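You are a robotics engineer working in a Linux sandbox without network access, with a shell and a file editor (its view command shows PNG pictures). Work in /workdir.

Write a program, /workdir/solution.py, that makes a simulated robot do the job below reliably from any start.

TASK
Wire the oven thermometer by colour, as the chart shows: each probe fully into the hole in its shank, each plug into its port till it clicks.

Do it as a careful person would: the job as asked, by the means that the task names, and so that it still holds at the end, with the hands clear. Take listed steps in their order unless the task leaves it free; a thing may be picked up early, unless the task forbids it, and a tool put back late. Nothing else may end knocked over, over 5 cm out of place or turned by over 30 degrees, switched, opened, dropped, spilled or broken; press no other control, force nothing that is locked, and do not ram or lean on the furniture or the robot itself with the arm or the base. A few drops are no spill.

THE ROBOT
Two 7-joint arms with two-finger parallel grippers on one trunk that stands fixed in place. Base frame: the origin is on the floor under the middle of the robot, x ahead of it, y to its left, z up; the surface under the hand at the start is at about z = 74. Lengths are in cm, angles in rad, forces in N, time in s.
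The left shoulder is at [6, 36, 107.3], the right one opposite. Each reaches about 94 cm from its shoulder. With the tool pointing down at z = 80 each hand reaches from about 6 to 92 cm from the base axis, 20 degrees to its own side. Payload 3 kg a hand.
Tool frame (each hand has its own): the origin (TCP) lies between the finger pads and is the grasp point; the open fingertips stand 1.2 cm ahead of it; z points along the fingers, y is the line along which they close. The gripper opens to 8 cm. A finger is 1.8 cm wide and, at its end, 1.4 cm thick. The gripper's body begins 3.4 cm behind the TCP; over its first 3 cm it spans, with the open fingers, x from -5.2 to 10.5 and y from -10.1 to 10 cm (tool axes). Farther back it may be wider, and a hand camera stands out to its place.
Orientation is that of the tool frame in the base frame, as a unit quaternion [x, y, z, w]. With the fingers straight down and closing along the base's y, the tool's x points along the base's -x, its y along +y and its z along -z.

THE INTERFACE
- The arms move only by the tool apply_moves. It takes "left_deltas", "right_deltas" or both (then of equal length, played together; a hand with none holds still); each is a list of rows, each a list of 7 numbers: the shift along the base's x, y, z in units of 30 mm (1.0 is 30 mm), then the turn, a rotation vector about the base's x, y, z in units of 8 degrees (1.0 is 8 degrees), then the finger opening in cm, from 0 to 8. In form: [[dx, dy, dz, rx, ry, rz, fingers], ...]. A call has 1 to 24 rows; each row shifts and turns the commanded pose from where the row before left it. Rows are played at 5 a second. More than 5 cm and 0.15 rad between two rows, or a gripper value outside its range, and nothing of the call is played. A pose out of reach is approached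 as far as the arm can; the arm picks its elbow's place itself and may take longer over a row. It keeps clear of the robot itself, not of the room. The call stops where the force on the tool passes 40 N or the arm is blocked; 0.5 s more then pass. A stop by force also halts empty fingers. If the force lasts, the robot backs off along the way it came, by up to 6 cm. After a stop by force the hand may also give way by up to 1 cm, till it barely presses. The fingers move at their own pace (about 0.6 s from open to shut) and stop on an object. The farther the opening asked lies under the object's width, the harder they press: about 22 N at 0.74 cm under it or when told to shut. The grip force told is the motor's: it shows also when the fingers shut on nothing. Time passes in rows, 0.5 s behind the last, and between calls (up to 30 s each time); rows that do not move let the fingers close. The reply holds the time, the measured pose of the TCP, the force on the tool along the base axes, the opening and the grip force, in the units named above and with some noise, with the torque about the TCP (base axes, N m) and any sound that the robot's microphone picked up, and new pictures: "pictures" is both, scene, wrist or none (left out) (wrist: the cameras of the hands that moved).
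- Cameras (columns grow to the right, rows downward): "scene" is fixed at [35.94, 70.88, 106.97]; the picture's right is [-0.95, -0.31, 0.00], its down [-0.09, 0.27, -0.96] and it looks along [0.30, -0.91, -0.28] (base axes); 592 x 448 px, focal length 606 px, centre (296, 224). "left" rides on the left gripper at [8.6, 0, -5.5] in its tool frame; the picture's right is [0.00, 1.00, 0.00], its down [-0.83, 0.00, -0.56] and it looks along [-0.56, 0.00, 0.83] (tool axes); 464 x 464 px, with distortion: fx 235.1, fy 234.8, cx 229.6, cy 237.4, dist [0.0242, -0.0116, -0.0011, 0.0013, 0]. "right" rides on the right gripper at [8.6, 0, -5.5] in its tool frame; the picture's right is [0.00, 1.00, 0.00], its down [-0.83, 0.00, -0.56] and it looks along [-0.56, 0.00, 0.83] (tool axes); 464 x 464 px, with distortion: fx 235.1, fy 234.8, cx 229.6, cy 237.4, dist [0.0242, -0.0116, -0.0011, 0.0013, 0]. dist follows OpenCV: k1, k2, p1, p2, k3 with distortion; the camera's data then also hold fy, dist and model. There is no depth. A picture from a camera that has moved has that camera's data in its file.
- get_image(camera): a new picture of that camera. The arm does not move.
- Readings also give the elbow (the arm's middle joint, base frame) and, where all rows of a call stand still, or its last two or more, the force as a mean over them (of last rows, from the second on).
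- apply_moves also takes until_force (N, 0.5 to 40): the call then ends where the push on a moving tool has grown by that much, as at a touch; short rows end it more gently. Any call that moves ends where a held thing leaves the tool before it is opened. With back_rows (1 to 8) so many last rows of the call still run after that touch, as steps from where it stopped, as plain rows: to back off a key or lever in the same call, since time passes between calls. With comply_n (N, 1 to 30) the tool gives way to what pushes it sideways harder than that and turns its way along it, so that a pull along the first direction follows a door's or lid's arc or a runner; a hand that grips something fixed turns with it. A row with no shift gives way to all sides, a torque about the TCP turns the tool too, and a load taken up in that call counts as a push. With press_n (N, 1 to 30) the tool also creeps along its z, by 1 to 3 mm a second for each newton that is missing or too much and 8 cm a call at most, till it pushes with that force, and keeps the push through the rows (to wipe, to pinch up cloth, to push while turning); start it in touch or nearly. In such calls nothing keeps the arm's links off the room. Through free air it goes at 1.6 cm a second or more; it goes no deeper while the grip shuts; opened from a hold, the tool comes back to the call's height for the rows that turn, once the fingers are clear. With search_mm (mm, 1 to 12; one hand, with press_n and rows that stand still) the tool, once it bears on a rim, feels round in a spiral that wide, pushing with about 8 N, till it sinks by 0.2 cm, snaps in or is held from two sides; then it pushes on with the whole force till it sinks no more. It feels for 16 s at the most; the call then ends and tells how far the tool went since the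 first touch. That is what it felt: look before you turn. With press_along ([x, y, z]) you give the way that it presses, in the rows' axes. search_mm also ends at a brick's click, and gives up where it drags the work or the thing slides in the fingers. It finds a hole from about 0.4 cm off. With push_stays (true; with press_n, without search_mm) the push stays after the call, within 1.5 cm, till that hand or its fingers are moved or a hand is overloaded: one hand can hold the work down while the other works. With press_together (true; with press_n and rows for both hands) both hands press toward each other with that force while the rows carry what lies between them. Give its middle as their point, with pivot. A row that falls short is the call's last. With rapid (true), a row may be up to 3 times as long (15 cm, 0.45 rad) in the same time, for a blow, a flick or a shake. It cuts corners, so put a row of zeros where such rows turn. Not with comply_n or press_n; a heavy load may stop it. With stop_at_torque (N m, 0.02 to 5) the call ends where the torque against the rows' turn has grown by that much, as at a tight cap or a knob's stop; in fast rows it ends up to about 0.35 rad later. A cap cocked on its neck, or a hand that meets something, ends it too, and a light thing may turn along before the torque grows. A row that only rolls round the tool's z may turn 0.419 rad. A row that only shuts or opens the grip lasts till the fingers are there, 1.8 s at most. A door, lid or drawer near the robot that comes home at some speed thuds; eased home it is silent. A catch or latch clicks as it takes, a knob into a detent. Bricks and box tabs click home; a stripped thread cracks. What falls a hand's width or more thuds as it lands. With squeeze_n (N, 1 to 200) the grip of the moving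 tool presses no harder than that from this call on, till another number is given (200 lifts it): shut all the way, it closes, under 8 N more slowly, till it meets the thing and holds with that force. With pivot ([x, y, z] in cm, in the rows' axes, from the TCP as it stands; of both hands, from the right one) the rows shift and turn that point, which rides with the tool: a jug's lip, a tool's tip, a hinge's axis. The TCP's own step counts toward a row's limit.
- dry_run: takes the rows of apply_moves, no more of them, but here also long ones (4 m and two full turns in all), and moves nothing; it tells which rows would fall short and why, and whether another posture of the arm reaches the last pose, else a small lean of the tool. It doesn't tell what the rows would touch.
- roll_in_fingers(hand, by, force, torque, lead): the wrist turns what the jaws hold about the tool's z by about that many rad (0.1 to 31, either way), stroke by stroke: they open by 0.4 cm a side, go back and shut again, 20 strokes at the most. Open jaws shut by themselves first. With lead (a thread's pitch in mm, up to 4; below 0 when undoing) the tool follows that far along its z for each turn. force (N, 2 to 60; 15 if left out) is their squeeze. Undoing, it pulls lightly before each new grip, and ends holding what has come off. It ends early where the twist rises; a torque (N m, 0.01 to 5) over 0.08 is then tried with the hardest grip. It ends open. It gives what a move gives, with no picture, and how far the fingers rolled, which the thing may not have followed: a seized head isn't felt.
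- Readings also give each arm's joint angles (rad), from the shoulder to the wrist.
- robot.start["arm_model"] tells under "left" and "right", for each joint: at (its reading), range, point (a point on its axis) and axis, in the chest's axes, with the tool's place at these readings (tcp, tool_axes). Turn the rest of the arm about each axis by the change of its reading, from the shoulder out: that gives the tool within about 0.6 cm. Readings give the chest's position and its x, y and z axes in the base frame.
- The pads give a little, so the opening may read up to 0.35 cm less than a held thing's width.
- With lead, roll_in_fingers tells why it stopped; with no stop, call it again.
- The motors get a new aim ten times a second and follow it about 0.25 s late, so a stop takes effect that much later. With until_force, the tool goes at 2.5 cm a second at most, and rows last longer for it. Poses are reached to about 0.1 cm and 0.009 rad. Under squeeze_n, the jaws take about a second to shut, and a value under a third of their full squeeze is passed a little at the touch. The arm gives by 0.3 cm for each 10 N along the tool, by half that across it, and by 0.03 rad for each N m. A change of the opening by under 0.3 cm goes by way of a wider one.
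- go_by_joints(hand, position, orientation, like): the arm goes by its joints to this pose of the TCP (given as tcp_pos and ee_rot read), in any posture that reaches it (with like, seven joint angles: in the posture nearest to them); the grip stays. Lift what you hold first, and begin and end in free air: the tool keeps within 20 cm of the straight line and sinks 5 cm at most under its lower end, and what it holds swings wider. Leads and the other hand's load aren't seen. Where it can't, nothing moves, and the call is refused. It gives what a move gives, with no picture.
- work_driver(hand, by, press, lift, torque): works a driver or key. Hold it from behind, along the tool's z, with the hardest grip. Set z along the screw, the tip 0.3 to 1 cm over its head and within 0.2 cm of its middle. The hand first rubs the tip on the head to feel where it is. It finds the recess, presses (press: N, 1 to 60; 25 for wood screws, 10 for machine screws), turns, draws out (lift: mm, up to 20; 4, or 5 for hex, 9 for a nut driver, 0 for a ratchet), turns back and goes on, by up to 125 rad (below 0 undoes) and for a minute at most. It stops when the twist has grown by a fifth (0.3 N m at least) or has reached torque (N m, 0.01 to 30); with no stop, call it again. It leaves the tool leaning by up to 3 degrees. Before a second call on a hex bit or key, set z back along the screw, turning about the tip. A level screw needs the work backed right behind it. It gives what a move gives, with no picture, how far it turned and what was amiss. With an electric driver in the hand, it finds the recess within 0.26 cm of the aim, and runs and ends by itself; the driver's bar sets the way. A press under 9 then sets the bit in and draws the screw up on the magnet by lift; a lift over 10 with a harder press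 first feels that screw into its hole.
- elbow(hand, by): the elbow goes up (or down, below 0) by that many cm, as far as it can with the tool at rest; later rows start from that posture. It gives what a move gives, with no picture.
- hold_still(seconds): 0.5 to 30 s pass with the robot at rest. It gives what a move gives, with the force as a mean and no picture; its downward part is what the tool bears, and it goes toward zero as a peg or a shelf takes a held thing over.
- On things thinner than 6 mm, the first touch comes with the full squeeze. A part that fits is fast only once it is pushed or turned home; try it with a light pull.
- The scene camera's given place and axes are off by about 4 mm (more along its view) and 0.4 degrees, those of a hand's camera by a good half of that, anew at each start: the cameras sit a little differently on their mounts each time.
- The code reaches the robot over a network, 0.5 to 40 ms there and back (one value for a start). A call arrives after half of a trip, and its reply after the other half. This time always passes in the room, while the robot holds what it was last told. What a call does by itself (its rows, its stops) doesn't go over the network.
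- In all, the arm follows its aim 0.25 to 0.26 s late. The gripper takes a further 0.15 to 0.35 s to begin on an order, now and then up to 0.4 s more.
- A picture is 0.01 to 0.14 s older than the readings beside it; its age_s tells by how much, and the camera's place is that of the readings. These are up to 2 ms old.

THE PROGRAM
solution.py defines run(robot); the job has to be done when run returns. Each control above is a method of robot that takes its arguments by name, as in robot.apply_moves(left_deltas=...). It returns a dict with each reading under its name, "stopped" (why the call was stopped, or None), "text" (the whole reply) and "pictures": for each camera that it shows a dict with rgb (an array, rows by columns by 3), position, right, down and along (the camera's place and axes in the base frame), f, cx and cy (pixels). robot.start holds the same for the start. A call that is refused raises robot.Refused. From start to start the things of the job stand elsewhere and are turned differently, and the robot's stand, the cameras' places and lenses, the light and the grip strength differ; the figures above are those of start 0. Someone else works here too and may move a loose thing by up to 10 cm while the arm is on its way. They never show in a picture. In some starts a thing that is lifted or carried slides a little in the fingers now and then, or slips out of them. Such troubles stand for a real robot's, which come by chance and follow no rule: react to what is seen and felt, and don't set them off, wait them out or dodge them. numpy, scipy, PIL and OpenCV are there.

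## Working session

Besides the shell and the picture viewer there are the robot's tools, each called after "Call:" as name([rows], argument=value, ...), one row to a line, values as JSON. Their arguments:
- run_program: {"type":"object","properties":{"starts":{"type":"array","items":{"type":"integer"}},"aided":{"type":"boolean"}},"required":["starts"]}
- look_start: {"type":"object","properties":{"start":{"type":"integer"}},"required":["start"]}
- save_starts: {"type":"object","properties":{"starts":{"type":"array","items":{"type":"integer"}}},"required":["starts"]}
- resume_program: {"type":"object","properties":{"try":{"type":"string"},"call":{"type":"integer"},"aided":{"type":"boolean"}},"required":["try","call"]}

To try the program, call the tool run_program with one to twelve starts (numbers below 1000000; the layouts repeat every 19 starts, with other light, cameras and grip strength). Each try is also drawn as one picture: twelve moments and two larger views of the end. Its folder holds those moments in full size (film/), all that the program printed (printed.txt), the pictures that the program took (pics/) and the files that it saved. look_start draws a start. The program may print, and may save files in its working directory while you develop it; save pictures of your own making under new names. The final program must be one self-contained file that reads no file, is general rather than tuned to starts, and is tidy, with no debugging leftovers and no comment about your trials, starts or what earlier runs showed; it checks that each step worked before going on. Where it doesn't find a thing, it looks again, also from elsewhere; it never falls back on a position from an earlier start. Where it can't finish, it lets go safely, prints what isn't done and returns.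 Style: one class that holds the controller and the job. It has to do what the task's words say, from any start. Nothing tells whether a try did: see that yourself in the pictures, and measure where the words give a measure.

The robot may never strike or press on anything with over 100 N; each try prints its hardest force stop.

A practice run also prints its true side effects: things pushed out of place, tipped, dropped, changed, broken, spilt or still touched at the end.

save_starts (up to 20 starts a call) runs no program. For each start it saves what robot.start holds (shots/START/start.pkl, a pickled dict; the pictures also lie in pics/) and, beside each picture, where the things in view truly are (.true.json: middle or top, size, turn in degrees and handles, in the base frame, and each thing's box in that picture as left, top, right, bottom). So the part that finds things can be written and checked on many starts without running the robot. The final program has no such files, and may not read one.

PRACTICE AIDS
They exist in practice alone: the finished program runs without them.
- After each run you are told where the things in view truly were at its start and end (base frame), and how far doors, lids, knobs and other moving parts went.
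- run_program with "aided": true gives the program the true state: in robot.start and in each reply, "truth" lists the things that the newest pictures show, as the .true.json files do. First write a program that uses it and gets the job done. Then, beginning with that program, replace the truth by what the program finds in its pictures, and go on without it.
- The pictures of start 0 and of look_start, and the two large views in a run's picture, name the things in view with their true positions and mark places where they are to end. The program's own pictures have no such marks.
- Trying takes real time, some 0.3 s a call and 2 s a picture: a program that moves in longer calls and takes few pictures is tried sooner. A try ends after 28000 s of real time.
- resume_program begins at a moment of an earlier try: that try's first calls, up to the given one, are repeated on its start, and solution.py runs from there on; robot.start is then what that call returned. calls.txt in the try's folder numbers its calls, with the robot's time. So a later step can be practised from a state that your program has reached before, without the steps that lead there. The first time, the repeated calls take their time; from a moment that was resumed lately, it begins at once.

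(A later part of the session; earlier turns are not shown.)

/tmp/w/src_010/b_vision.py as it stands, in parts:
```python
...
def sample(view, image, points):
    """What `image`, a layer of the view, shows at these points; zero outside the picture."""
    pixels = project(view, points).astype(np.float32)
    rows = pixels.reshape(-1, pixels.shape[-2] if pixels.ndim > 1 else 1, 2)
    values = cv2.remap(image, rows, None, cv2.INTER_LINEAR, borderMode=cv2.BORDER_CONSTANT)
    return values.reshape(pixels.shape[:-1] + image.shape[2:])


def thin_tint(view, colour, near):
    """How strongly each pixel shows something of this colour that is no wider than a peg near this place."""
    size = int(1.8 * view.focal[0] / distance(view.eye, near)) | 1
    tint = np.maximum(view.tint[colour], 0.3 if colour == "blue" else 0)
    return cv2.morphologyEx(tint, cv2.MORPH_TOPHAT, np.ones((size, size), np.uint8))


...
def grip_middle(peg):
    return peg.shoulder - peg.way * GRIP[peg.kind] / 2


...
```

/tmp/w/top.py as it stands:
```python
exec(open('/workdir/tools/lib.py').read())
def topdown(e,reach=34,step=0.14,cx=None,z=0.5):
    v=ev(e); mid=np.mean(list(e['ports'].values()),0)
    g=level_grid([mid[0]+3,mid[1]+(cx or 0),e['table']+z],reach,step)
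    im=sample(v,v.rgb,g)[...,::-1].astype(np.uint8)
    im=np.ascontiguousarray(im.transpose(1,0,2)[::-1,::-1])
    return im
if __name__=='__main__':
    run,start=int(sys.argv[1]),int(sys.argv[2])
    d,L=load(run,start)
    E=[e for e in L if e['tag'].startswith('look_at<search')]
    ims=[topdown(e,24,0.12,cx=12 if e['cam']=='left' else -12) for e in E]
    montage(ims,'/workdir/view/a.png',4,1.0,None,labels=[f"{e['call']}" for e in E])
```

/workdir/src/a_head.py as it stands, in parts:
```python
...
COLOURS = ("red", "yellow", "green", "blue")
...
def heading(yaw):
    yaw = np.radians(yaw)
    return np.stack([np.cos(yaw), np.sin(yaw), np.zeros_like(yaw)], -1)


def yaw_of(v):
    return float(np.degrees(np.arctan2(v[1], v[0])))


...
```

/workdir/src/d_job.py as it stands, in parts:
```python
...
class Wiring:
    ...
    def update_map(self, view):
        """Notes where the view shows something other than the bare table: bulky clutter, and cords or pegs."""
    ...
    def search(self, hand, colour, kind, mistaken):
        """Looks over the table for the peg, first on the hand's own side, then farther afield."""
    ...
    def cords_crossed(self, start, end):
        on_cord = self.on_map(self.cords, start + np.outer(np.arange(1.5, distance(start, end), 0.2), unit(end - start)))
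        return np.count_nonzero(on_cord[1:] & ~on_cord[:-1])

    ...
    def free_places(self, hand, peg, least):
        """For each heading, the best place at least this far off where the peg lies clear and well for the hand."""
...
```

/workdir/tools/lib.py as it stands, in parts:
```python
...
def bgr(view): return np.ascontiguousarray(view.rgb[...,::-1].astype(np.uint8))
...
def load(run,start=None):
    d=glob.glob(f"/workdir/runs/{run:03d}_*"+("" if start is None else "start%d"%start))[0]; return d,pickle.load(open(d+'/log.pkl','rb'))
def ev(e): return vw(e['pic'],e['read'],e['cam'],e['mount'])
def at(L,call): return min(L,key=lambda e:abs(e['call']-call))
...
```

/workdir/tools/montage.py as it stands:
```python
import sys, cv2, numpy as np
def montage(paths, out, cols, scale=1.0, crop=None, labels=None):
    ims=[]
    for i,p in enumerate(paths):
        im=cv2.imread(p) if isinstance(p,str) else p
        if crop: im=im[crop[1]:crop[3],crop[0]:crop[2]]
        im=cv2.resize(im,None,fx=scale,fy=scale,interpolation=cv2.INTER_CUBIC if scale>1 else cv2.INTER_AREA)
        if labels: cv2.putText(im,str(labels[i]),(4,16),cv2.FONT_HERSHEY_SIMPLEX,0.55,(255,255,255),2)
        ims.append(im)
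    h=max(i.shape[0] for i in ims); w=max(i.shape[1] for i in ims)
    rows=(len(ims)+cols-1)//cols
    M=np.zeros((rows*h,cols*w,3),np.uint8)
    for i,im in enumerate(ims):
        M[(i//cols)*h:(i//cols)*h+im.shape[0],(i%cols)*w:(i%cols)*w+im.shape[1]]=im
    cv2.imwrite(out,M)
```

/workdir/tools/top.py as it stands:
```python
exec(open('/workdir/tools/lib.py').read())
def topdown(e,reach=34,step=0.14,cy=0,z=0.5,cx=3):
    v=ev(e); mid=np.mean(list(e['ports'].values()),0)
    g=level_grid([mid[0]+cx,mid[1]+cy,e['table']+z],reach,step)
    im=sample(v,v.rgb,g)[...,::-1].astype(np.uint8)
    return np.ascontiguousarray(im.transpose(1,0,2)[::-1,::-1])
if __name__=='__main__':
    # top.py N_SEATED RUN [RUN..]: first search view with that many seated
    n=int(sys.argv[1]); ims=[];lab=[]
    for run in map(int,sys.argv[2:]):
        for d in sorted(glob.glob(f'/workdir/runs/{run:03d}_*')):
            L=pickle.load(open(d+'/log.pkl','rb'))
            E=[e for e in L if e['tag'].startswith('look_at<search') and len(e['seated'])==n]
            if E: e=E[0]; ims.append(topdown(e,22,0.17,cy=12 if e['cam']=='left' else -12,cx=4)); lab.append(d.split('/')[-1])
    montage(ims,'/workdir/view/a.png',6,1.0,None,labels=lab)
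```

```bash
cd /workdir && cat > /tmp/w/v1.py <<'EOF'
__name__='x'
exec(open('/workdir/tools/top.py').read())
def strip(run,start,lo,hi,cols=5,size=300):
    d,L=load(run,start); ims=[];lab=[]
    for e in L:
        if lo<=e['call']<=hi:
            im=bgr(ev(e))[::-1,::-1]
            ims.append(cv2.resize(im,(size,size),interpolation=cv2.INTER_AREA)); lab.append(f"{e['call']} {e['cam'][0]} {e['tag'][:18]}")
    montage(ims,'/workdir/view/a.png',cols,1.0,None,labels=lab)
if len(sys.argv)>1: strip(*map(int,sys.argv[1:]))
EOF
python3 /tmp/w/v1.py 11 11 28 96 5 310; sed -n 88,93p runs/011_start11/calls.txt | cut -c1-200
```

```text
88 160.2 s apply_moves
89 160.2 s dry_run
90 165.2 s apply_moves
91 167.1 s apply_moves
92 167.8 s apply_moves
93 167.8 s dry_run
```

View /workdir/view/a.png

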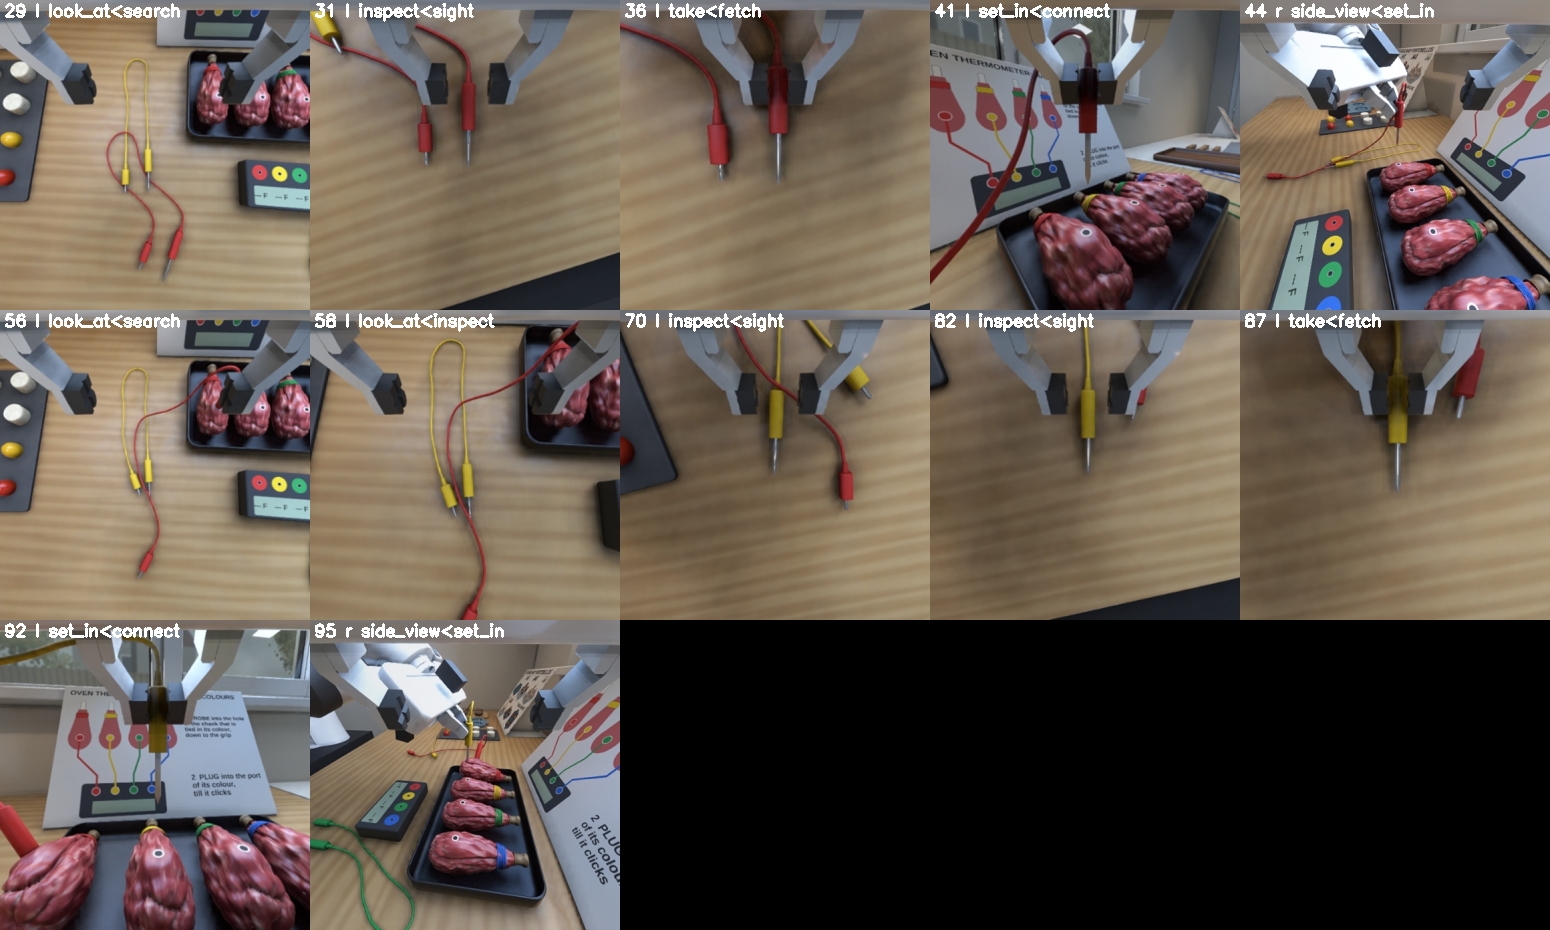

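```bash
cd /workdir && grep -E "^\[(5[0-9]|[678][0-9]|9[0-2]) " runs/011_start11/dev.txt | cut -c1-250; ls runs/011_start11/film; python3 - <<'EOF'
exec(open('/workdir/tools/lib.py').read())
d,L=load(11,11)
for e in L:
    if 50<=e['call']<=116:
        print(e['call'],round(e['read']['time']),[(t['name'][:9],t['centre'],t.get('tilt')) for t in e['truth'] or [] if t['name'] in('red plug','red probe','red-tied lamb shank','yellow plug')])
EOF
```

```text
[50 91s] met [ 0.04 -0.07] 1.33 [-1.4  0.9  3.1]
[51 95s] pushed [ 0.06 -0.01] 3.60 True [-0.3  0.1  0.5]
[52 96s] ease [ 0.7 -0.4  0.5]
[54 99s] RESULT red probe True True
[58 106s] found yellow probe 0 0.91 [54.33 21.04 74.63] 4.79 err[-0.07 -0.1   0.03] tilt90 yaw94.0 crowding [0.   0.   0.   0.01] flat True handy False
[58 106s] crowding [0.  0.  0.  0.  0.  0.  0.  0.  0.  0.1 0.3 0.6 0.8] [0.1 0.1 0.1 0.2 0.3 0.4 0.6 0.7 0.7 0.9 1.  1.  1. ]
[58 106s] crowding [0.8 0.8 0.8 0.8 0.8 0.8 0.8 0.8 0.8] [0.7 0.3 0.  0.  0.  0.  0.  0.  0. ]
[63 116s] relocate -3.90 ([58.21 21.37 75.54] 4.79 20) ([54.47 30.22 75.6 ] -15.00 20) True 1.14
[63 116s] lift 1.80
[70 130s] found yellow probe 0 0.92 [50.91 31.35 74.63] -17.41 err[-0.03  0.04  0.03] tilt90 yaw73.0 crowding [0.91 0.89 0.82 0.01] flat True handy True
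[70 130s] crowding [0.9 0.9 0.8 0.7 0.  0.  0.  0.  0.  0.  0.  0.  0. ] [0. 0. 0. 0. 0. 0. 0. 0. 0. 0. 0. 0. 0.]
[70 130s] crowding [0. 0. 0. 0. 0. 0. 0. 0. 0.] [0. 0. 0. 0. 0. 0. 0. 0. 0.]
[75 139s] relocate -0.30 ([51.19 31.26 75.47] -17.41 0) ([41.99 31.15 75.53] -15.00 0) True 1.15
[75 139s] lift 1.80
[82 152s] found yellow probe 0 0.96 [41.8  31.03 74.63] -14.30 err[-0.02 -0.04  0.03] tilt90 yaw75.0 crowding [0.01 0.03 0.05 0.04] flat True handy True
[87 158s] took 1.13 0.96 [ 1.48 -0.03  2.86] [ 0.71 -0.    0.7 ] err[-0.06 -0.02  0.03] tilt90 yaw75.0
[89 160s] carry 17.08 -8.52 18
[92 167s] MOVED red-tied lamb shank [ 0.6  1.5 -0.3]
00_0s.png
01_27s.png
02_67s.png
03_91s.png
04_136s.png
05_176s.png
06_246s.png
07_305s.png
08_430s.png
09_535s.png
10_700s.png
11_775s.png
56 103 [('red plug', [41.7, 21.4, 74.6], 90), ('red probe', [66.1, 9.8, 80.6], 1), ('yellow pl', [54.3, 23.5, 74.6], 90), ('red-tied ', [69.2, 9.7, 77.2], 0)]
58 106 [('red plug', [41.7, 21.4, 74.6], 90), ('red probe', [66.1, 9.8, 80.6], 1), ('yellow pl', [54.3, 23.5, 74.6], 90), ('red-tied ', [69.2, 9.7, 77.2], 0)]
70 130 [('red plug', [44.6, 26.0, 74.6], 90), ('red probe', [67.6, 13.2, 80.4], 35), ('yellow pl', [54.2, 23.5, 74.6], 90)]
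82 152 [('red plug', [44.6, 25.8, 74.6], 90), ('red probe', [67.6, 13.2, 80.4], 35), ('yellow pl', [53.6, 23.8, 74.6], 90)]
87 158 [('red plug', [44.6, 25.8, 74.6], 90), ('red probe', [67.6, 13.2, 80.4], 35), ('yellow pl', [53.6, 23.8, 74.6], 90)]
92 168 [('red plug', [44.4, 25.6, 74.6], 90), ('red probe', [67.6, 13.2, 80.5], 35), ('yellow pl', [53.2, 23.8, 74.6], 90), ('red-tied ', [69.8, 11.2, 76.9], 35)]
95 172 [('red plug', [44.4, 25.6, 74.6], 90), ('red probe', [67.6, 13.2, 80.5], 35), ('yellow pl', [53.3, 23.8, 74.6], 90), ('red-tied ', [69.8, 11.2, 76.9], 35)]
108 199 [('red plug', [44.4, 25.6, 74.6], 90), ('red probe', [67.6, 13.2, 80.5], 35), ('yellow pl', [53.2, 23.8, 74.6], 90)]
110 202 [('red plug', [44.4, 25.6, 74.6], 90), ('red probe', [67.6, 13.2, 80.5], 35), ('yellow pl', [53.2, 23.8, 74.6], 90)]
112 206 [('red plug', [44.4, 25.6, 74.6], 90), ('red probe', [67.6, 13.2, 80.5], 35), ('yellow pl', [53.2, 23.8, 74.6], 90)]
114 208 [('red plug', [44.4, 25.6, 74.6], 90), ('red probe', [67.6, 13.2, 80.5], 35), ('yellow pl', [53.2, 23.8, 74.6], 90)]
116 211 [('red plug', [44.4, 25.6, 74.6], 90), ('red probe', [67.6, 13.2, 80.5], 35), ('yellow pl', [53.2, 23.8, 74.6], 90)]
```

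View /workdir/runs/011_start11/film.png

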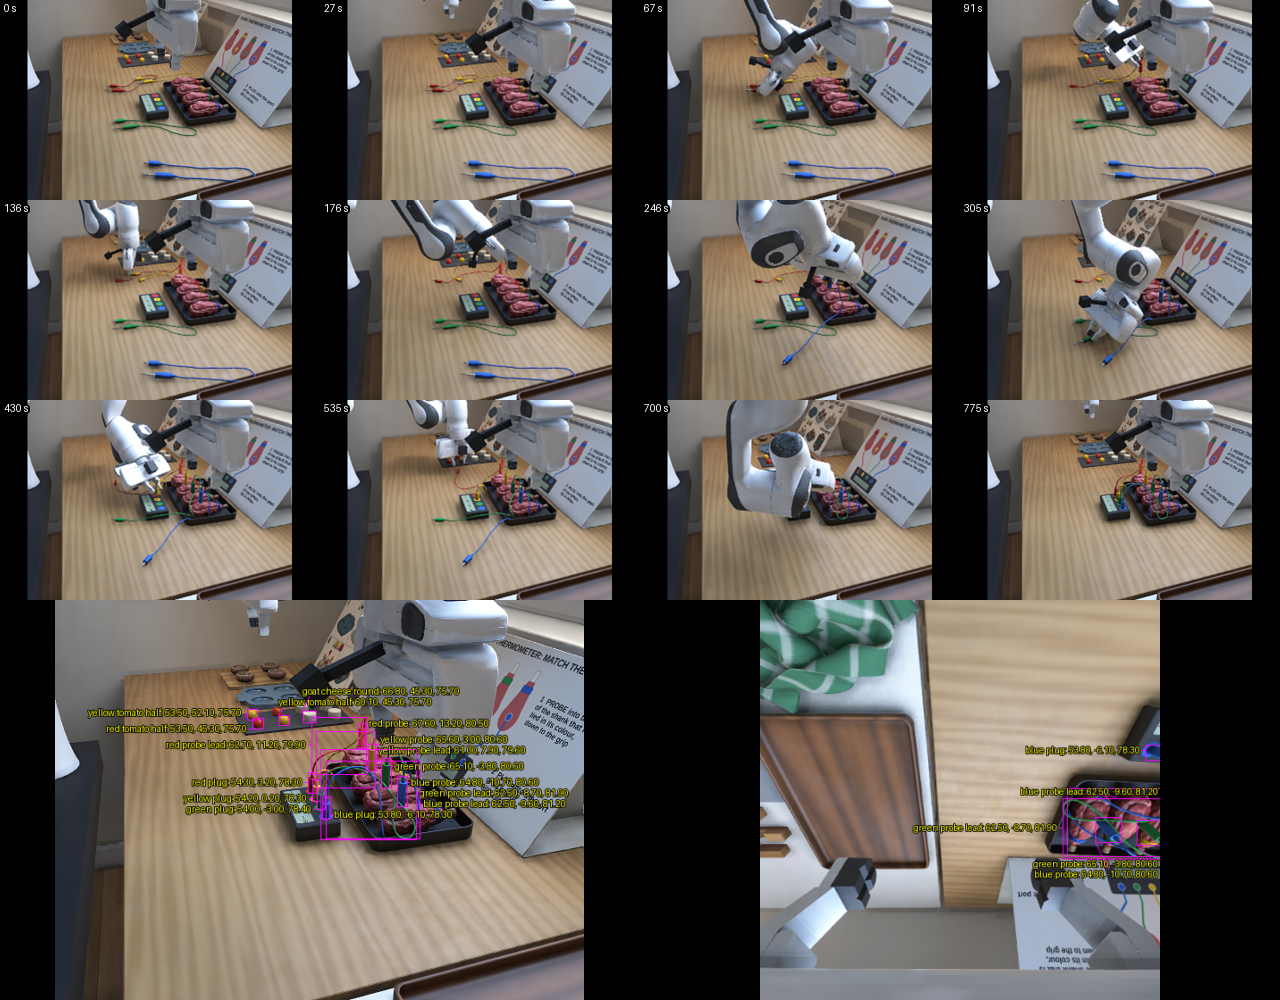

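```bash
cd /workdir
cat > tools/replay.py <<'EOF'
__name__='x'
exec(open('/workdir/tools/top.py').read())
exec(open('/workdir/src/d_job.py').read())
import re
def dev(*a): pass
def job_at(L,call):
    """Wiring as it was just after the look of this call; maps rebuilt from search and inspect views."""
    J=Wiring(SimpleNamespace(start={'chest position':[0,0,107.3]}))
    for e in L:
        if e['call']>call: break
        if e['holes']:
            J.ports,J.holes,J.table,J.lying=e['ports'],e['holes'],e['table'],dict(e['lying']); J.seated={k:True for k in e['seated']}
            if any(k in e['tag'] for k in('<search','inspect')): J.update_map(ev(e))
            last=e
    J.reading=last['read']
    return J,last
def found(d):
    for l in open(d+'/dev.txt'):
        w=l.split()
        if len(w)>4 and w[2]=='found':
            m=re.search(r'\[([^\]]*)\] (\S+)',l.split('] ',1)[1]); sh=np.array(list(map(float,m.group(1).split())))
            yield int(w[0][1:]),SimpleNamespace(colour=w[3],kind=w[4],shoulder=sh,way=-heading(float(m.group(2))),rating=float(w[6])),l
def strip(run,start,lo,hi,cols=5,size=300,tags=None):
    d,L=load(run,start); ims=[];lab=[]
    for e in L:
        if lo<=e['call']<=hi and (not tags or any(t in e['tag'] for t in tags)):
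            ims.append(cv2.resize(bgr(ev(e))[::-1,::-1],(size,size),interpolation=cv2.INTER_AREA)); lab.append(f"{e['call']} {e['cam'][0]} {e['tag'][:18]}")
    montage(ims,'/workdir/view/a.png',cols,1.0,None,labels=lab)
EOF
cat > /tmp/w/u2.py <<'EOF'
exec(open('/workdir/tools/replay.py').read())
d,L=load(11,11)
for c,p,l in found(d):
    if c!=58: continue
    J,e=job_at(L,c); J.lying[p.colour,p.kind]=p
    print({k:(v.shoulder.round(1),round(yaw_of(-v.way))) for k,v in J.lying.items()})
    for cost,pl in J.free_places('left',p,2): print(round(cost,1),pl.shoulder,round(yaw_of(-pl.way)),J.cords_crossed(grip_middle(p),grip_middle(pl)))
EOF
python3 /tmp/w/u2.py; python3 - <<'EOF'
exec(open('/workdir/tools/replay.py').read())
ims=[];lab=[]
for st,calls in ((11,(196,209,248,261,273,285)),(0,(167,192,221,225,233,247)),(2,(54,66,69,78,81,97))):
    d,L=load(11,st)
    for c in calls:
        e=at(L,c); ims.append(cv2.resize(bgr(ev(e))[::-1,::-1],(262,262),interpolation=cv2.INTER_AREA)); lab.append(f"s{st} {e['call']} {e['cam'][0]} {e['tag'][:15]}")
montage(ims,'/workdir/view/a.png',6,1.0,None,labels=lab)
EOF
```

```text
{('red', 'plug'): (array([40.7, 21.9, 74.6]), -28), ('yellow', 'plug'): (array([53.2, 23.1, 74.6]), 19), ('yellow', 'probe'): (array([54.3, 21. , 74.6]), 5)}
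2.0 [46.2  14.72 74.63] 25 0
2.0 [50.7  31.22 74.63] -15 0
3.0 [53.7  31.22 74.63] -35 1
3.3 [38.7  16.22 74.63] 5 0
3.6 [55.2  34.22 74.63] -55 1
5.4 [61.2  34.22 74.63] -75 2
```

View /workdir/view/a.png

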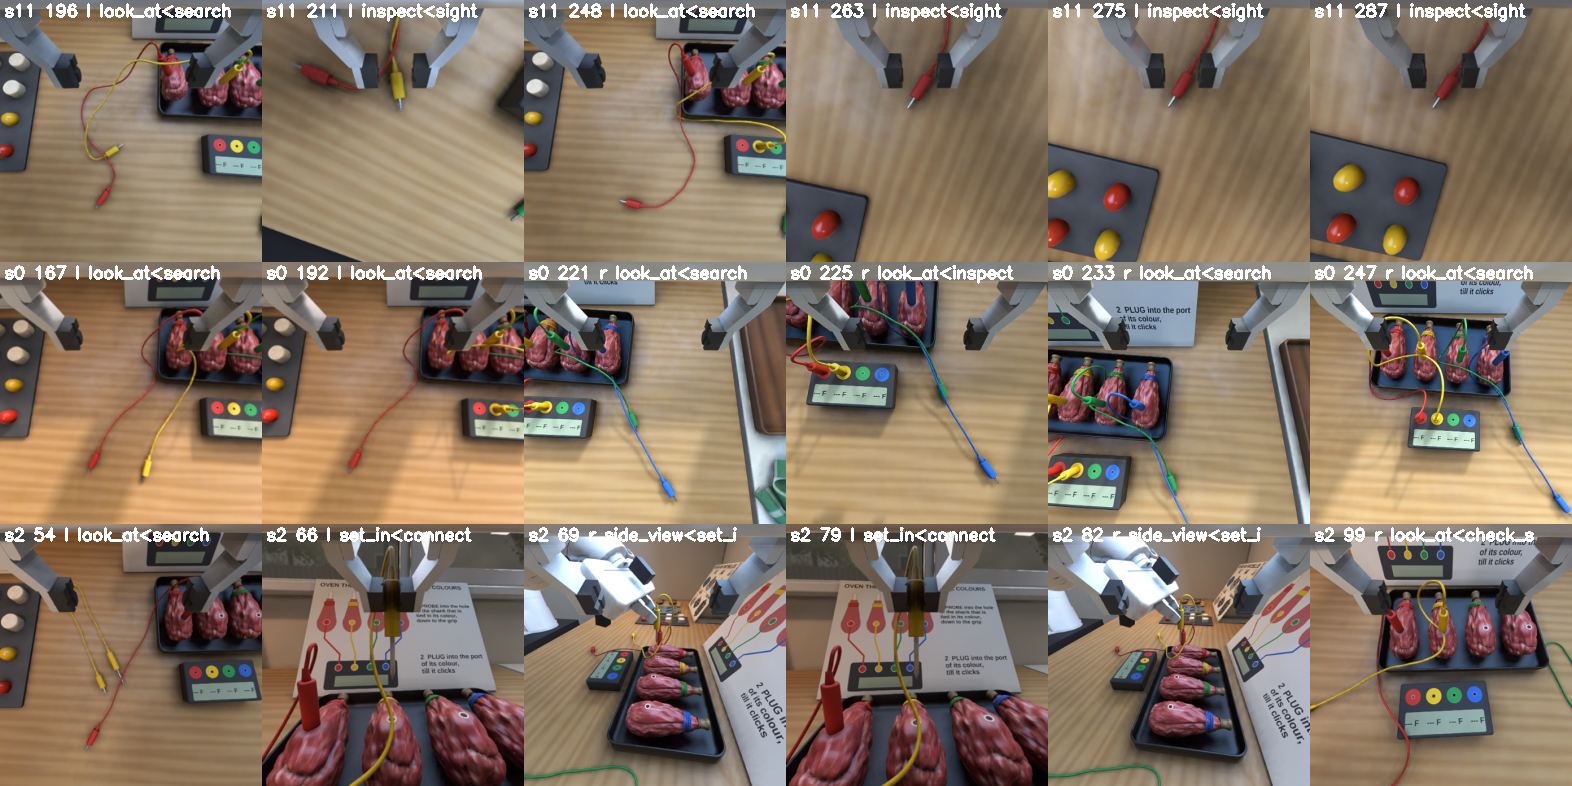

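```bash
cd /workdir && python3 - <<'EOF'
exec(open('/workdir/tools/replay.py').read())
ims=[];lab=[]
for st in (11,14,3,2,10,0,5,6,15,16,17,18):
    d,L=load(11,st)
    for n in (1,3):
        e=[e for e in L if e['tag'].startswith('set_in') and len(e['seated'])==n][-1]
        im=bgr(ev(e))[::-1,::-1][0:440,110:360]
        if n==3: im=im[:,::-1]
        ims.append(cv2.resize(im,(190,334),interpolation=cv2.INTER_AREA)); lab.append(f"s{st} {e['call']}"+' mirr'*(n==3))
montage(ims,'/workdir/view/a.png',8,1.0,None,labels=lab)
EOF
```

```text
(no output)
```

View /workdir/view/a.png

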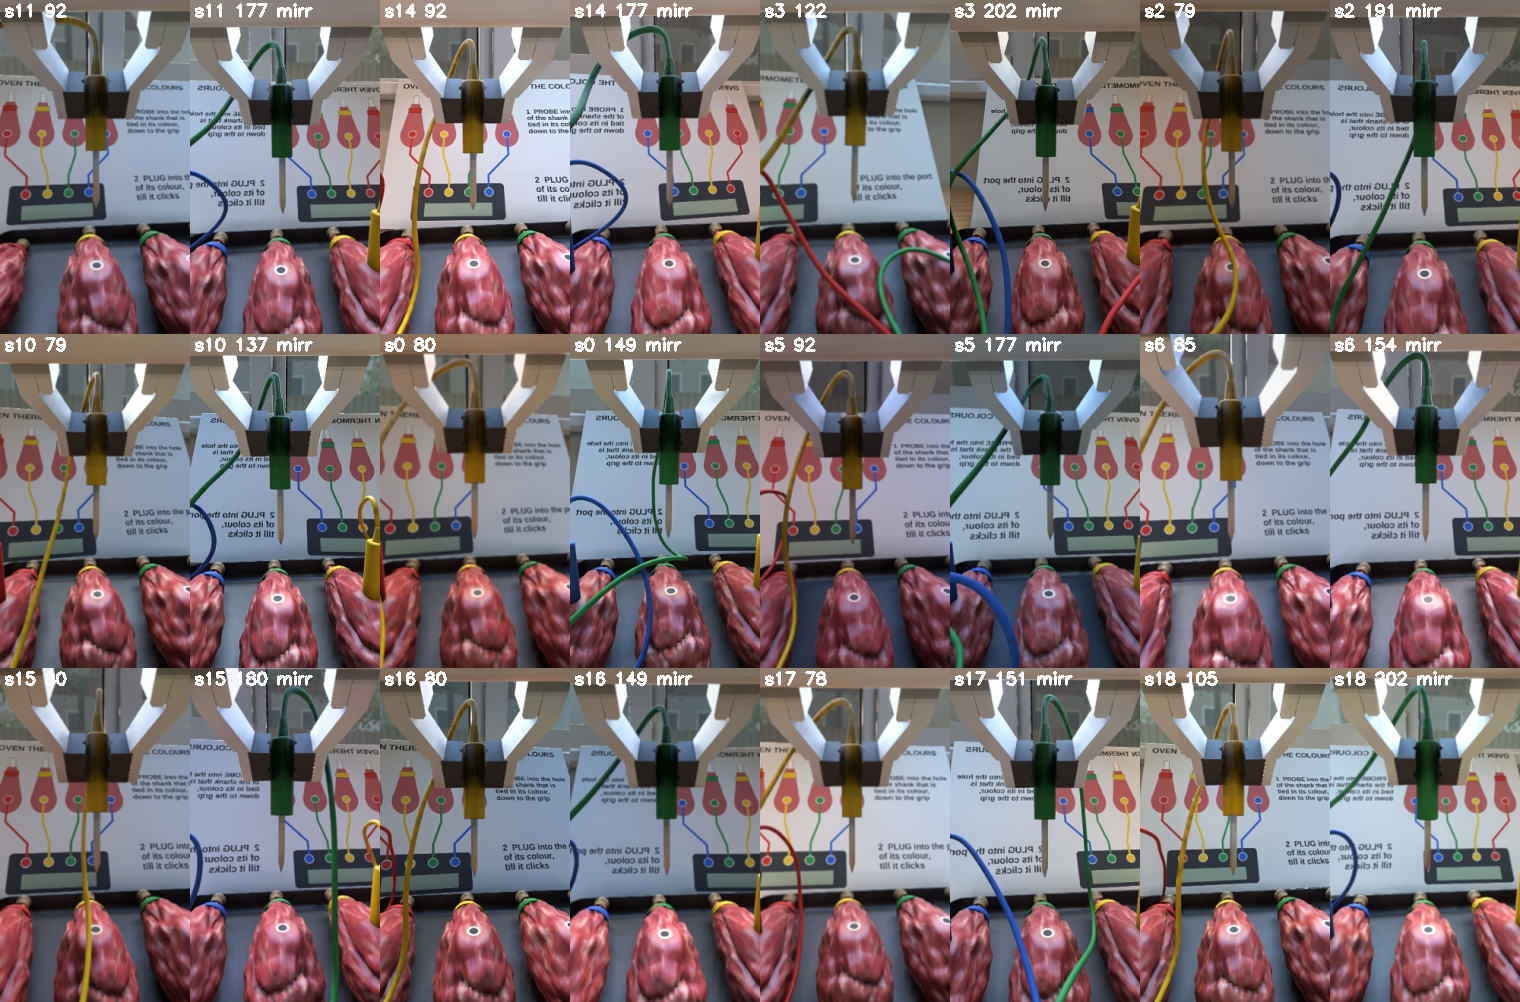

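```bash
cd /workdir && cat > /tmp/w/u3.py <<'EOF'
exec(open('/workdir/tools/replay.py').read())
def near(view,hole,r):
    pts=hole+heading(np.arange(0,360,10.))[:,None]*np.linspace(0.3,r,5)[:,None]
    return [np.sort(sample(view,thin_tint(view,c,hole),pts).ravel())[-6] for c in COLOURS]
def near2(view,hole,r):
    pts=hole+heading(np.arange(0,360,10.))[:,None]*np.linspace(0.3,r,5)[:,None]
    return [np.sort(sample(view,view.tint[c],pts).ravel())[-6] for c in COLOURS]
rows=[]
for run in (10,11):
  for d in sorted(glob.glob(f'/workdir/runs/{run:03d}_*')):
    L=pickle.load(open(d+'/log.pkl','rb')); z={}
    for e in L:
        for t in e['truth'] or []:
            if 'centre' in t: z[t['name']]=t['centre'][2]
    order=['yellow','red','green','blue'] if run==10 else ['red','yellow','blue','green']
    for n,c in enumerate(order):
        E=[e for e in L if e['tag'].startswith('set_in') and len(e['seated'])==n]
        e=E[-1]; v=ev(e); a=near(v,e['holes'][c],0.9); b=near2(v,e['holes'][c],0.9)
        rows.append((d[-11:],c,e['call'],z[c+' probe'],np.array(a),np.array(b)))
for r in rows:
    if r[3]>80.75 or max(r[4][1:])>0.15 or r[4][0]>0.45 or r[5][0]>0.8: print(*r)
print(len(rows),np.percentile([r[4][0] for r in rows],[50,90]),np.percentile([r[5][0] for r in rows],[50,90]))
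EOF
python3 /tmp/w/u3.py
```

```text
010_start11 yellow 223 80.9 [0.3 0.  0.  0. ] [0.3  0.   0.   0.24]
010_start11 green 354 80.6 [0.3 0.  1.  0. ] [0.31 0.   1.   0.22]
010_start12 yellow 69 80.6 [0.34 1.   0.   0.  ] [0.45 1.   0.   0.14]
010_start14 yellow 74 80.6 [0.36 1.   0.   0.  ] [0.39 1.   0.   0.2 ]
010_start14 blue 287 80.9 [0.33 0.   1.   0.  ] [0.33 0.   1.   0.16]
/010_start3 yellow 66 80.6 [0.32 1.   0.   0.  ] [0.32 1.   0.   0.23]
/010_start3 red 107 80.9 [0.24 0.   0.   0.  ] [0.25 0.   0.   0.24]
/010_start9 red 121 80.9 [0.32 1.   0.   0.  ] [0.43 1.   0.   0.12]
/011_start0 yellow 80 80.6 [0.52 0.   0.   0.  ] [0.52 0.   0.   0.05]
011_start10 yellow 79 80.6 [0.48 0.   0.   0.  ] [0.48 0.   0.   0.15]
011_start14 red 54 80.6 [0.96 0.   0.   0.  ] [1.   0.   0.   0.18]
011_start14 blue 139 80.6 [0.24 0.   0.   0.45] [0.24 0.   0.   0.75]
011_start15 yellow 80 80.6 [0.48 1.   0.   0.  ] [0.48 1.   0.   0.13]
011_start16 yellow 80 80.6 [0.51 0.   0.   0.  ] [0.51 0.   0.   0.18]
/011_start2 yellow 79 80.9 [0.44 1.   0.   0.  ] [0.44 1.   0.   0.1 ]
/011_start6 red 41 80.6 [0.75 0.   0.   0.  ] [1.   0.   0.   0.15]
72 [0.35 0.44] [0.39 0.47]
```

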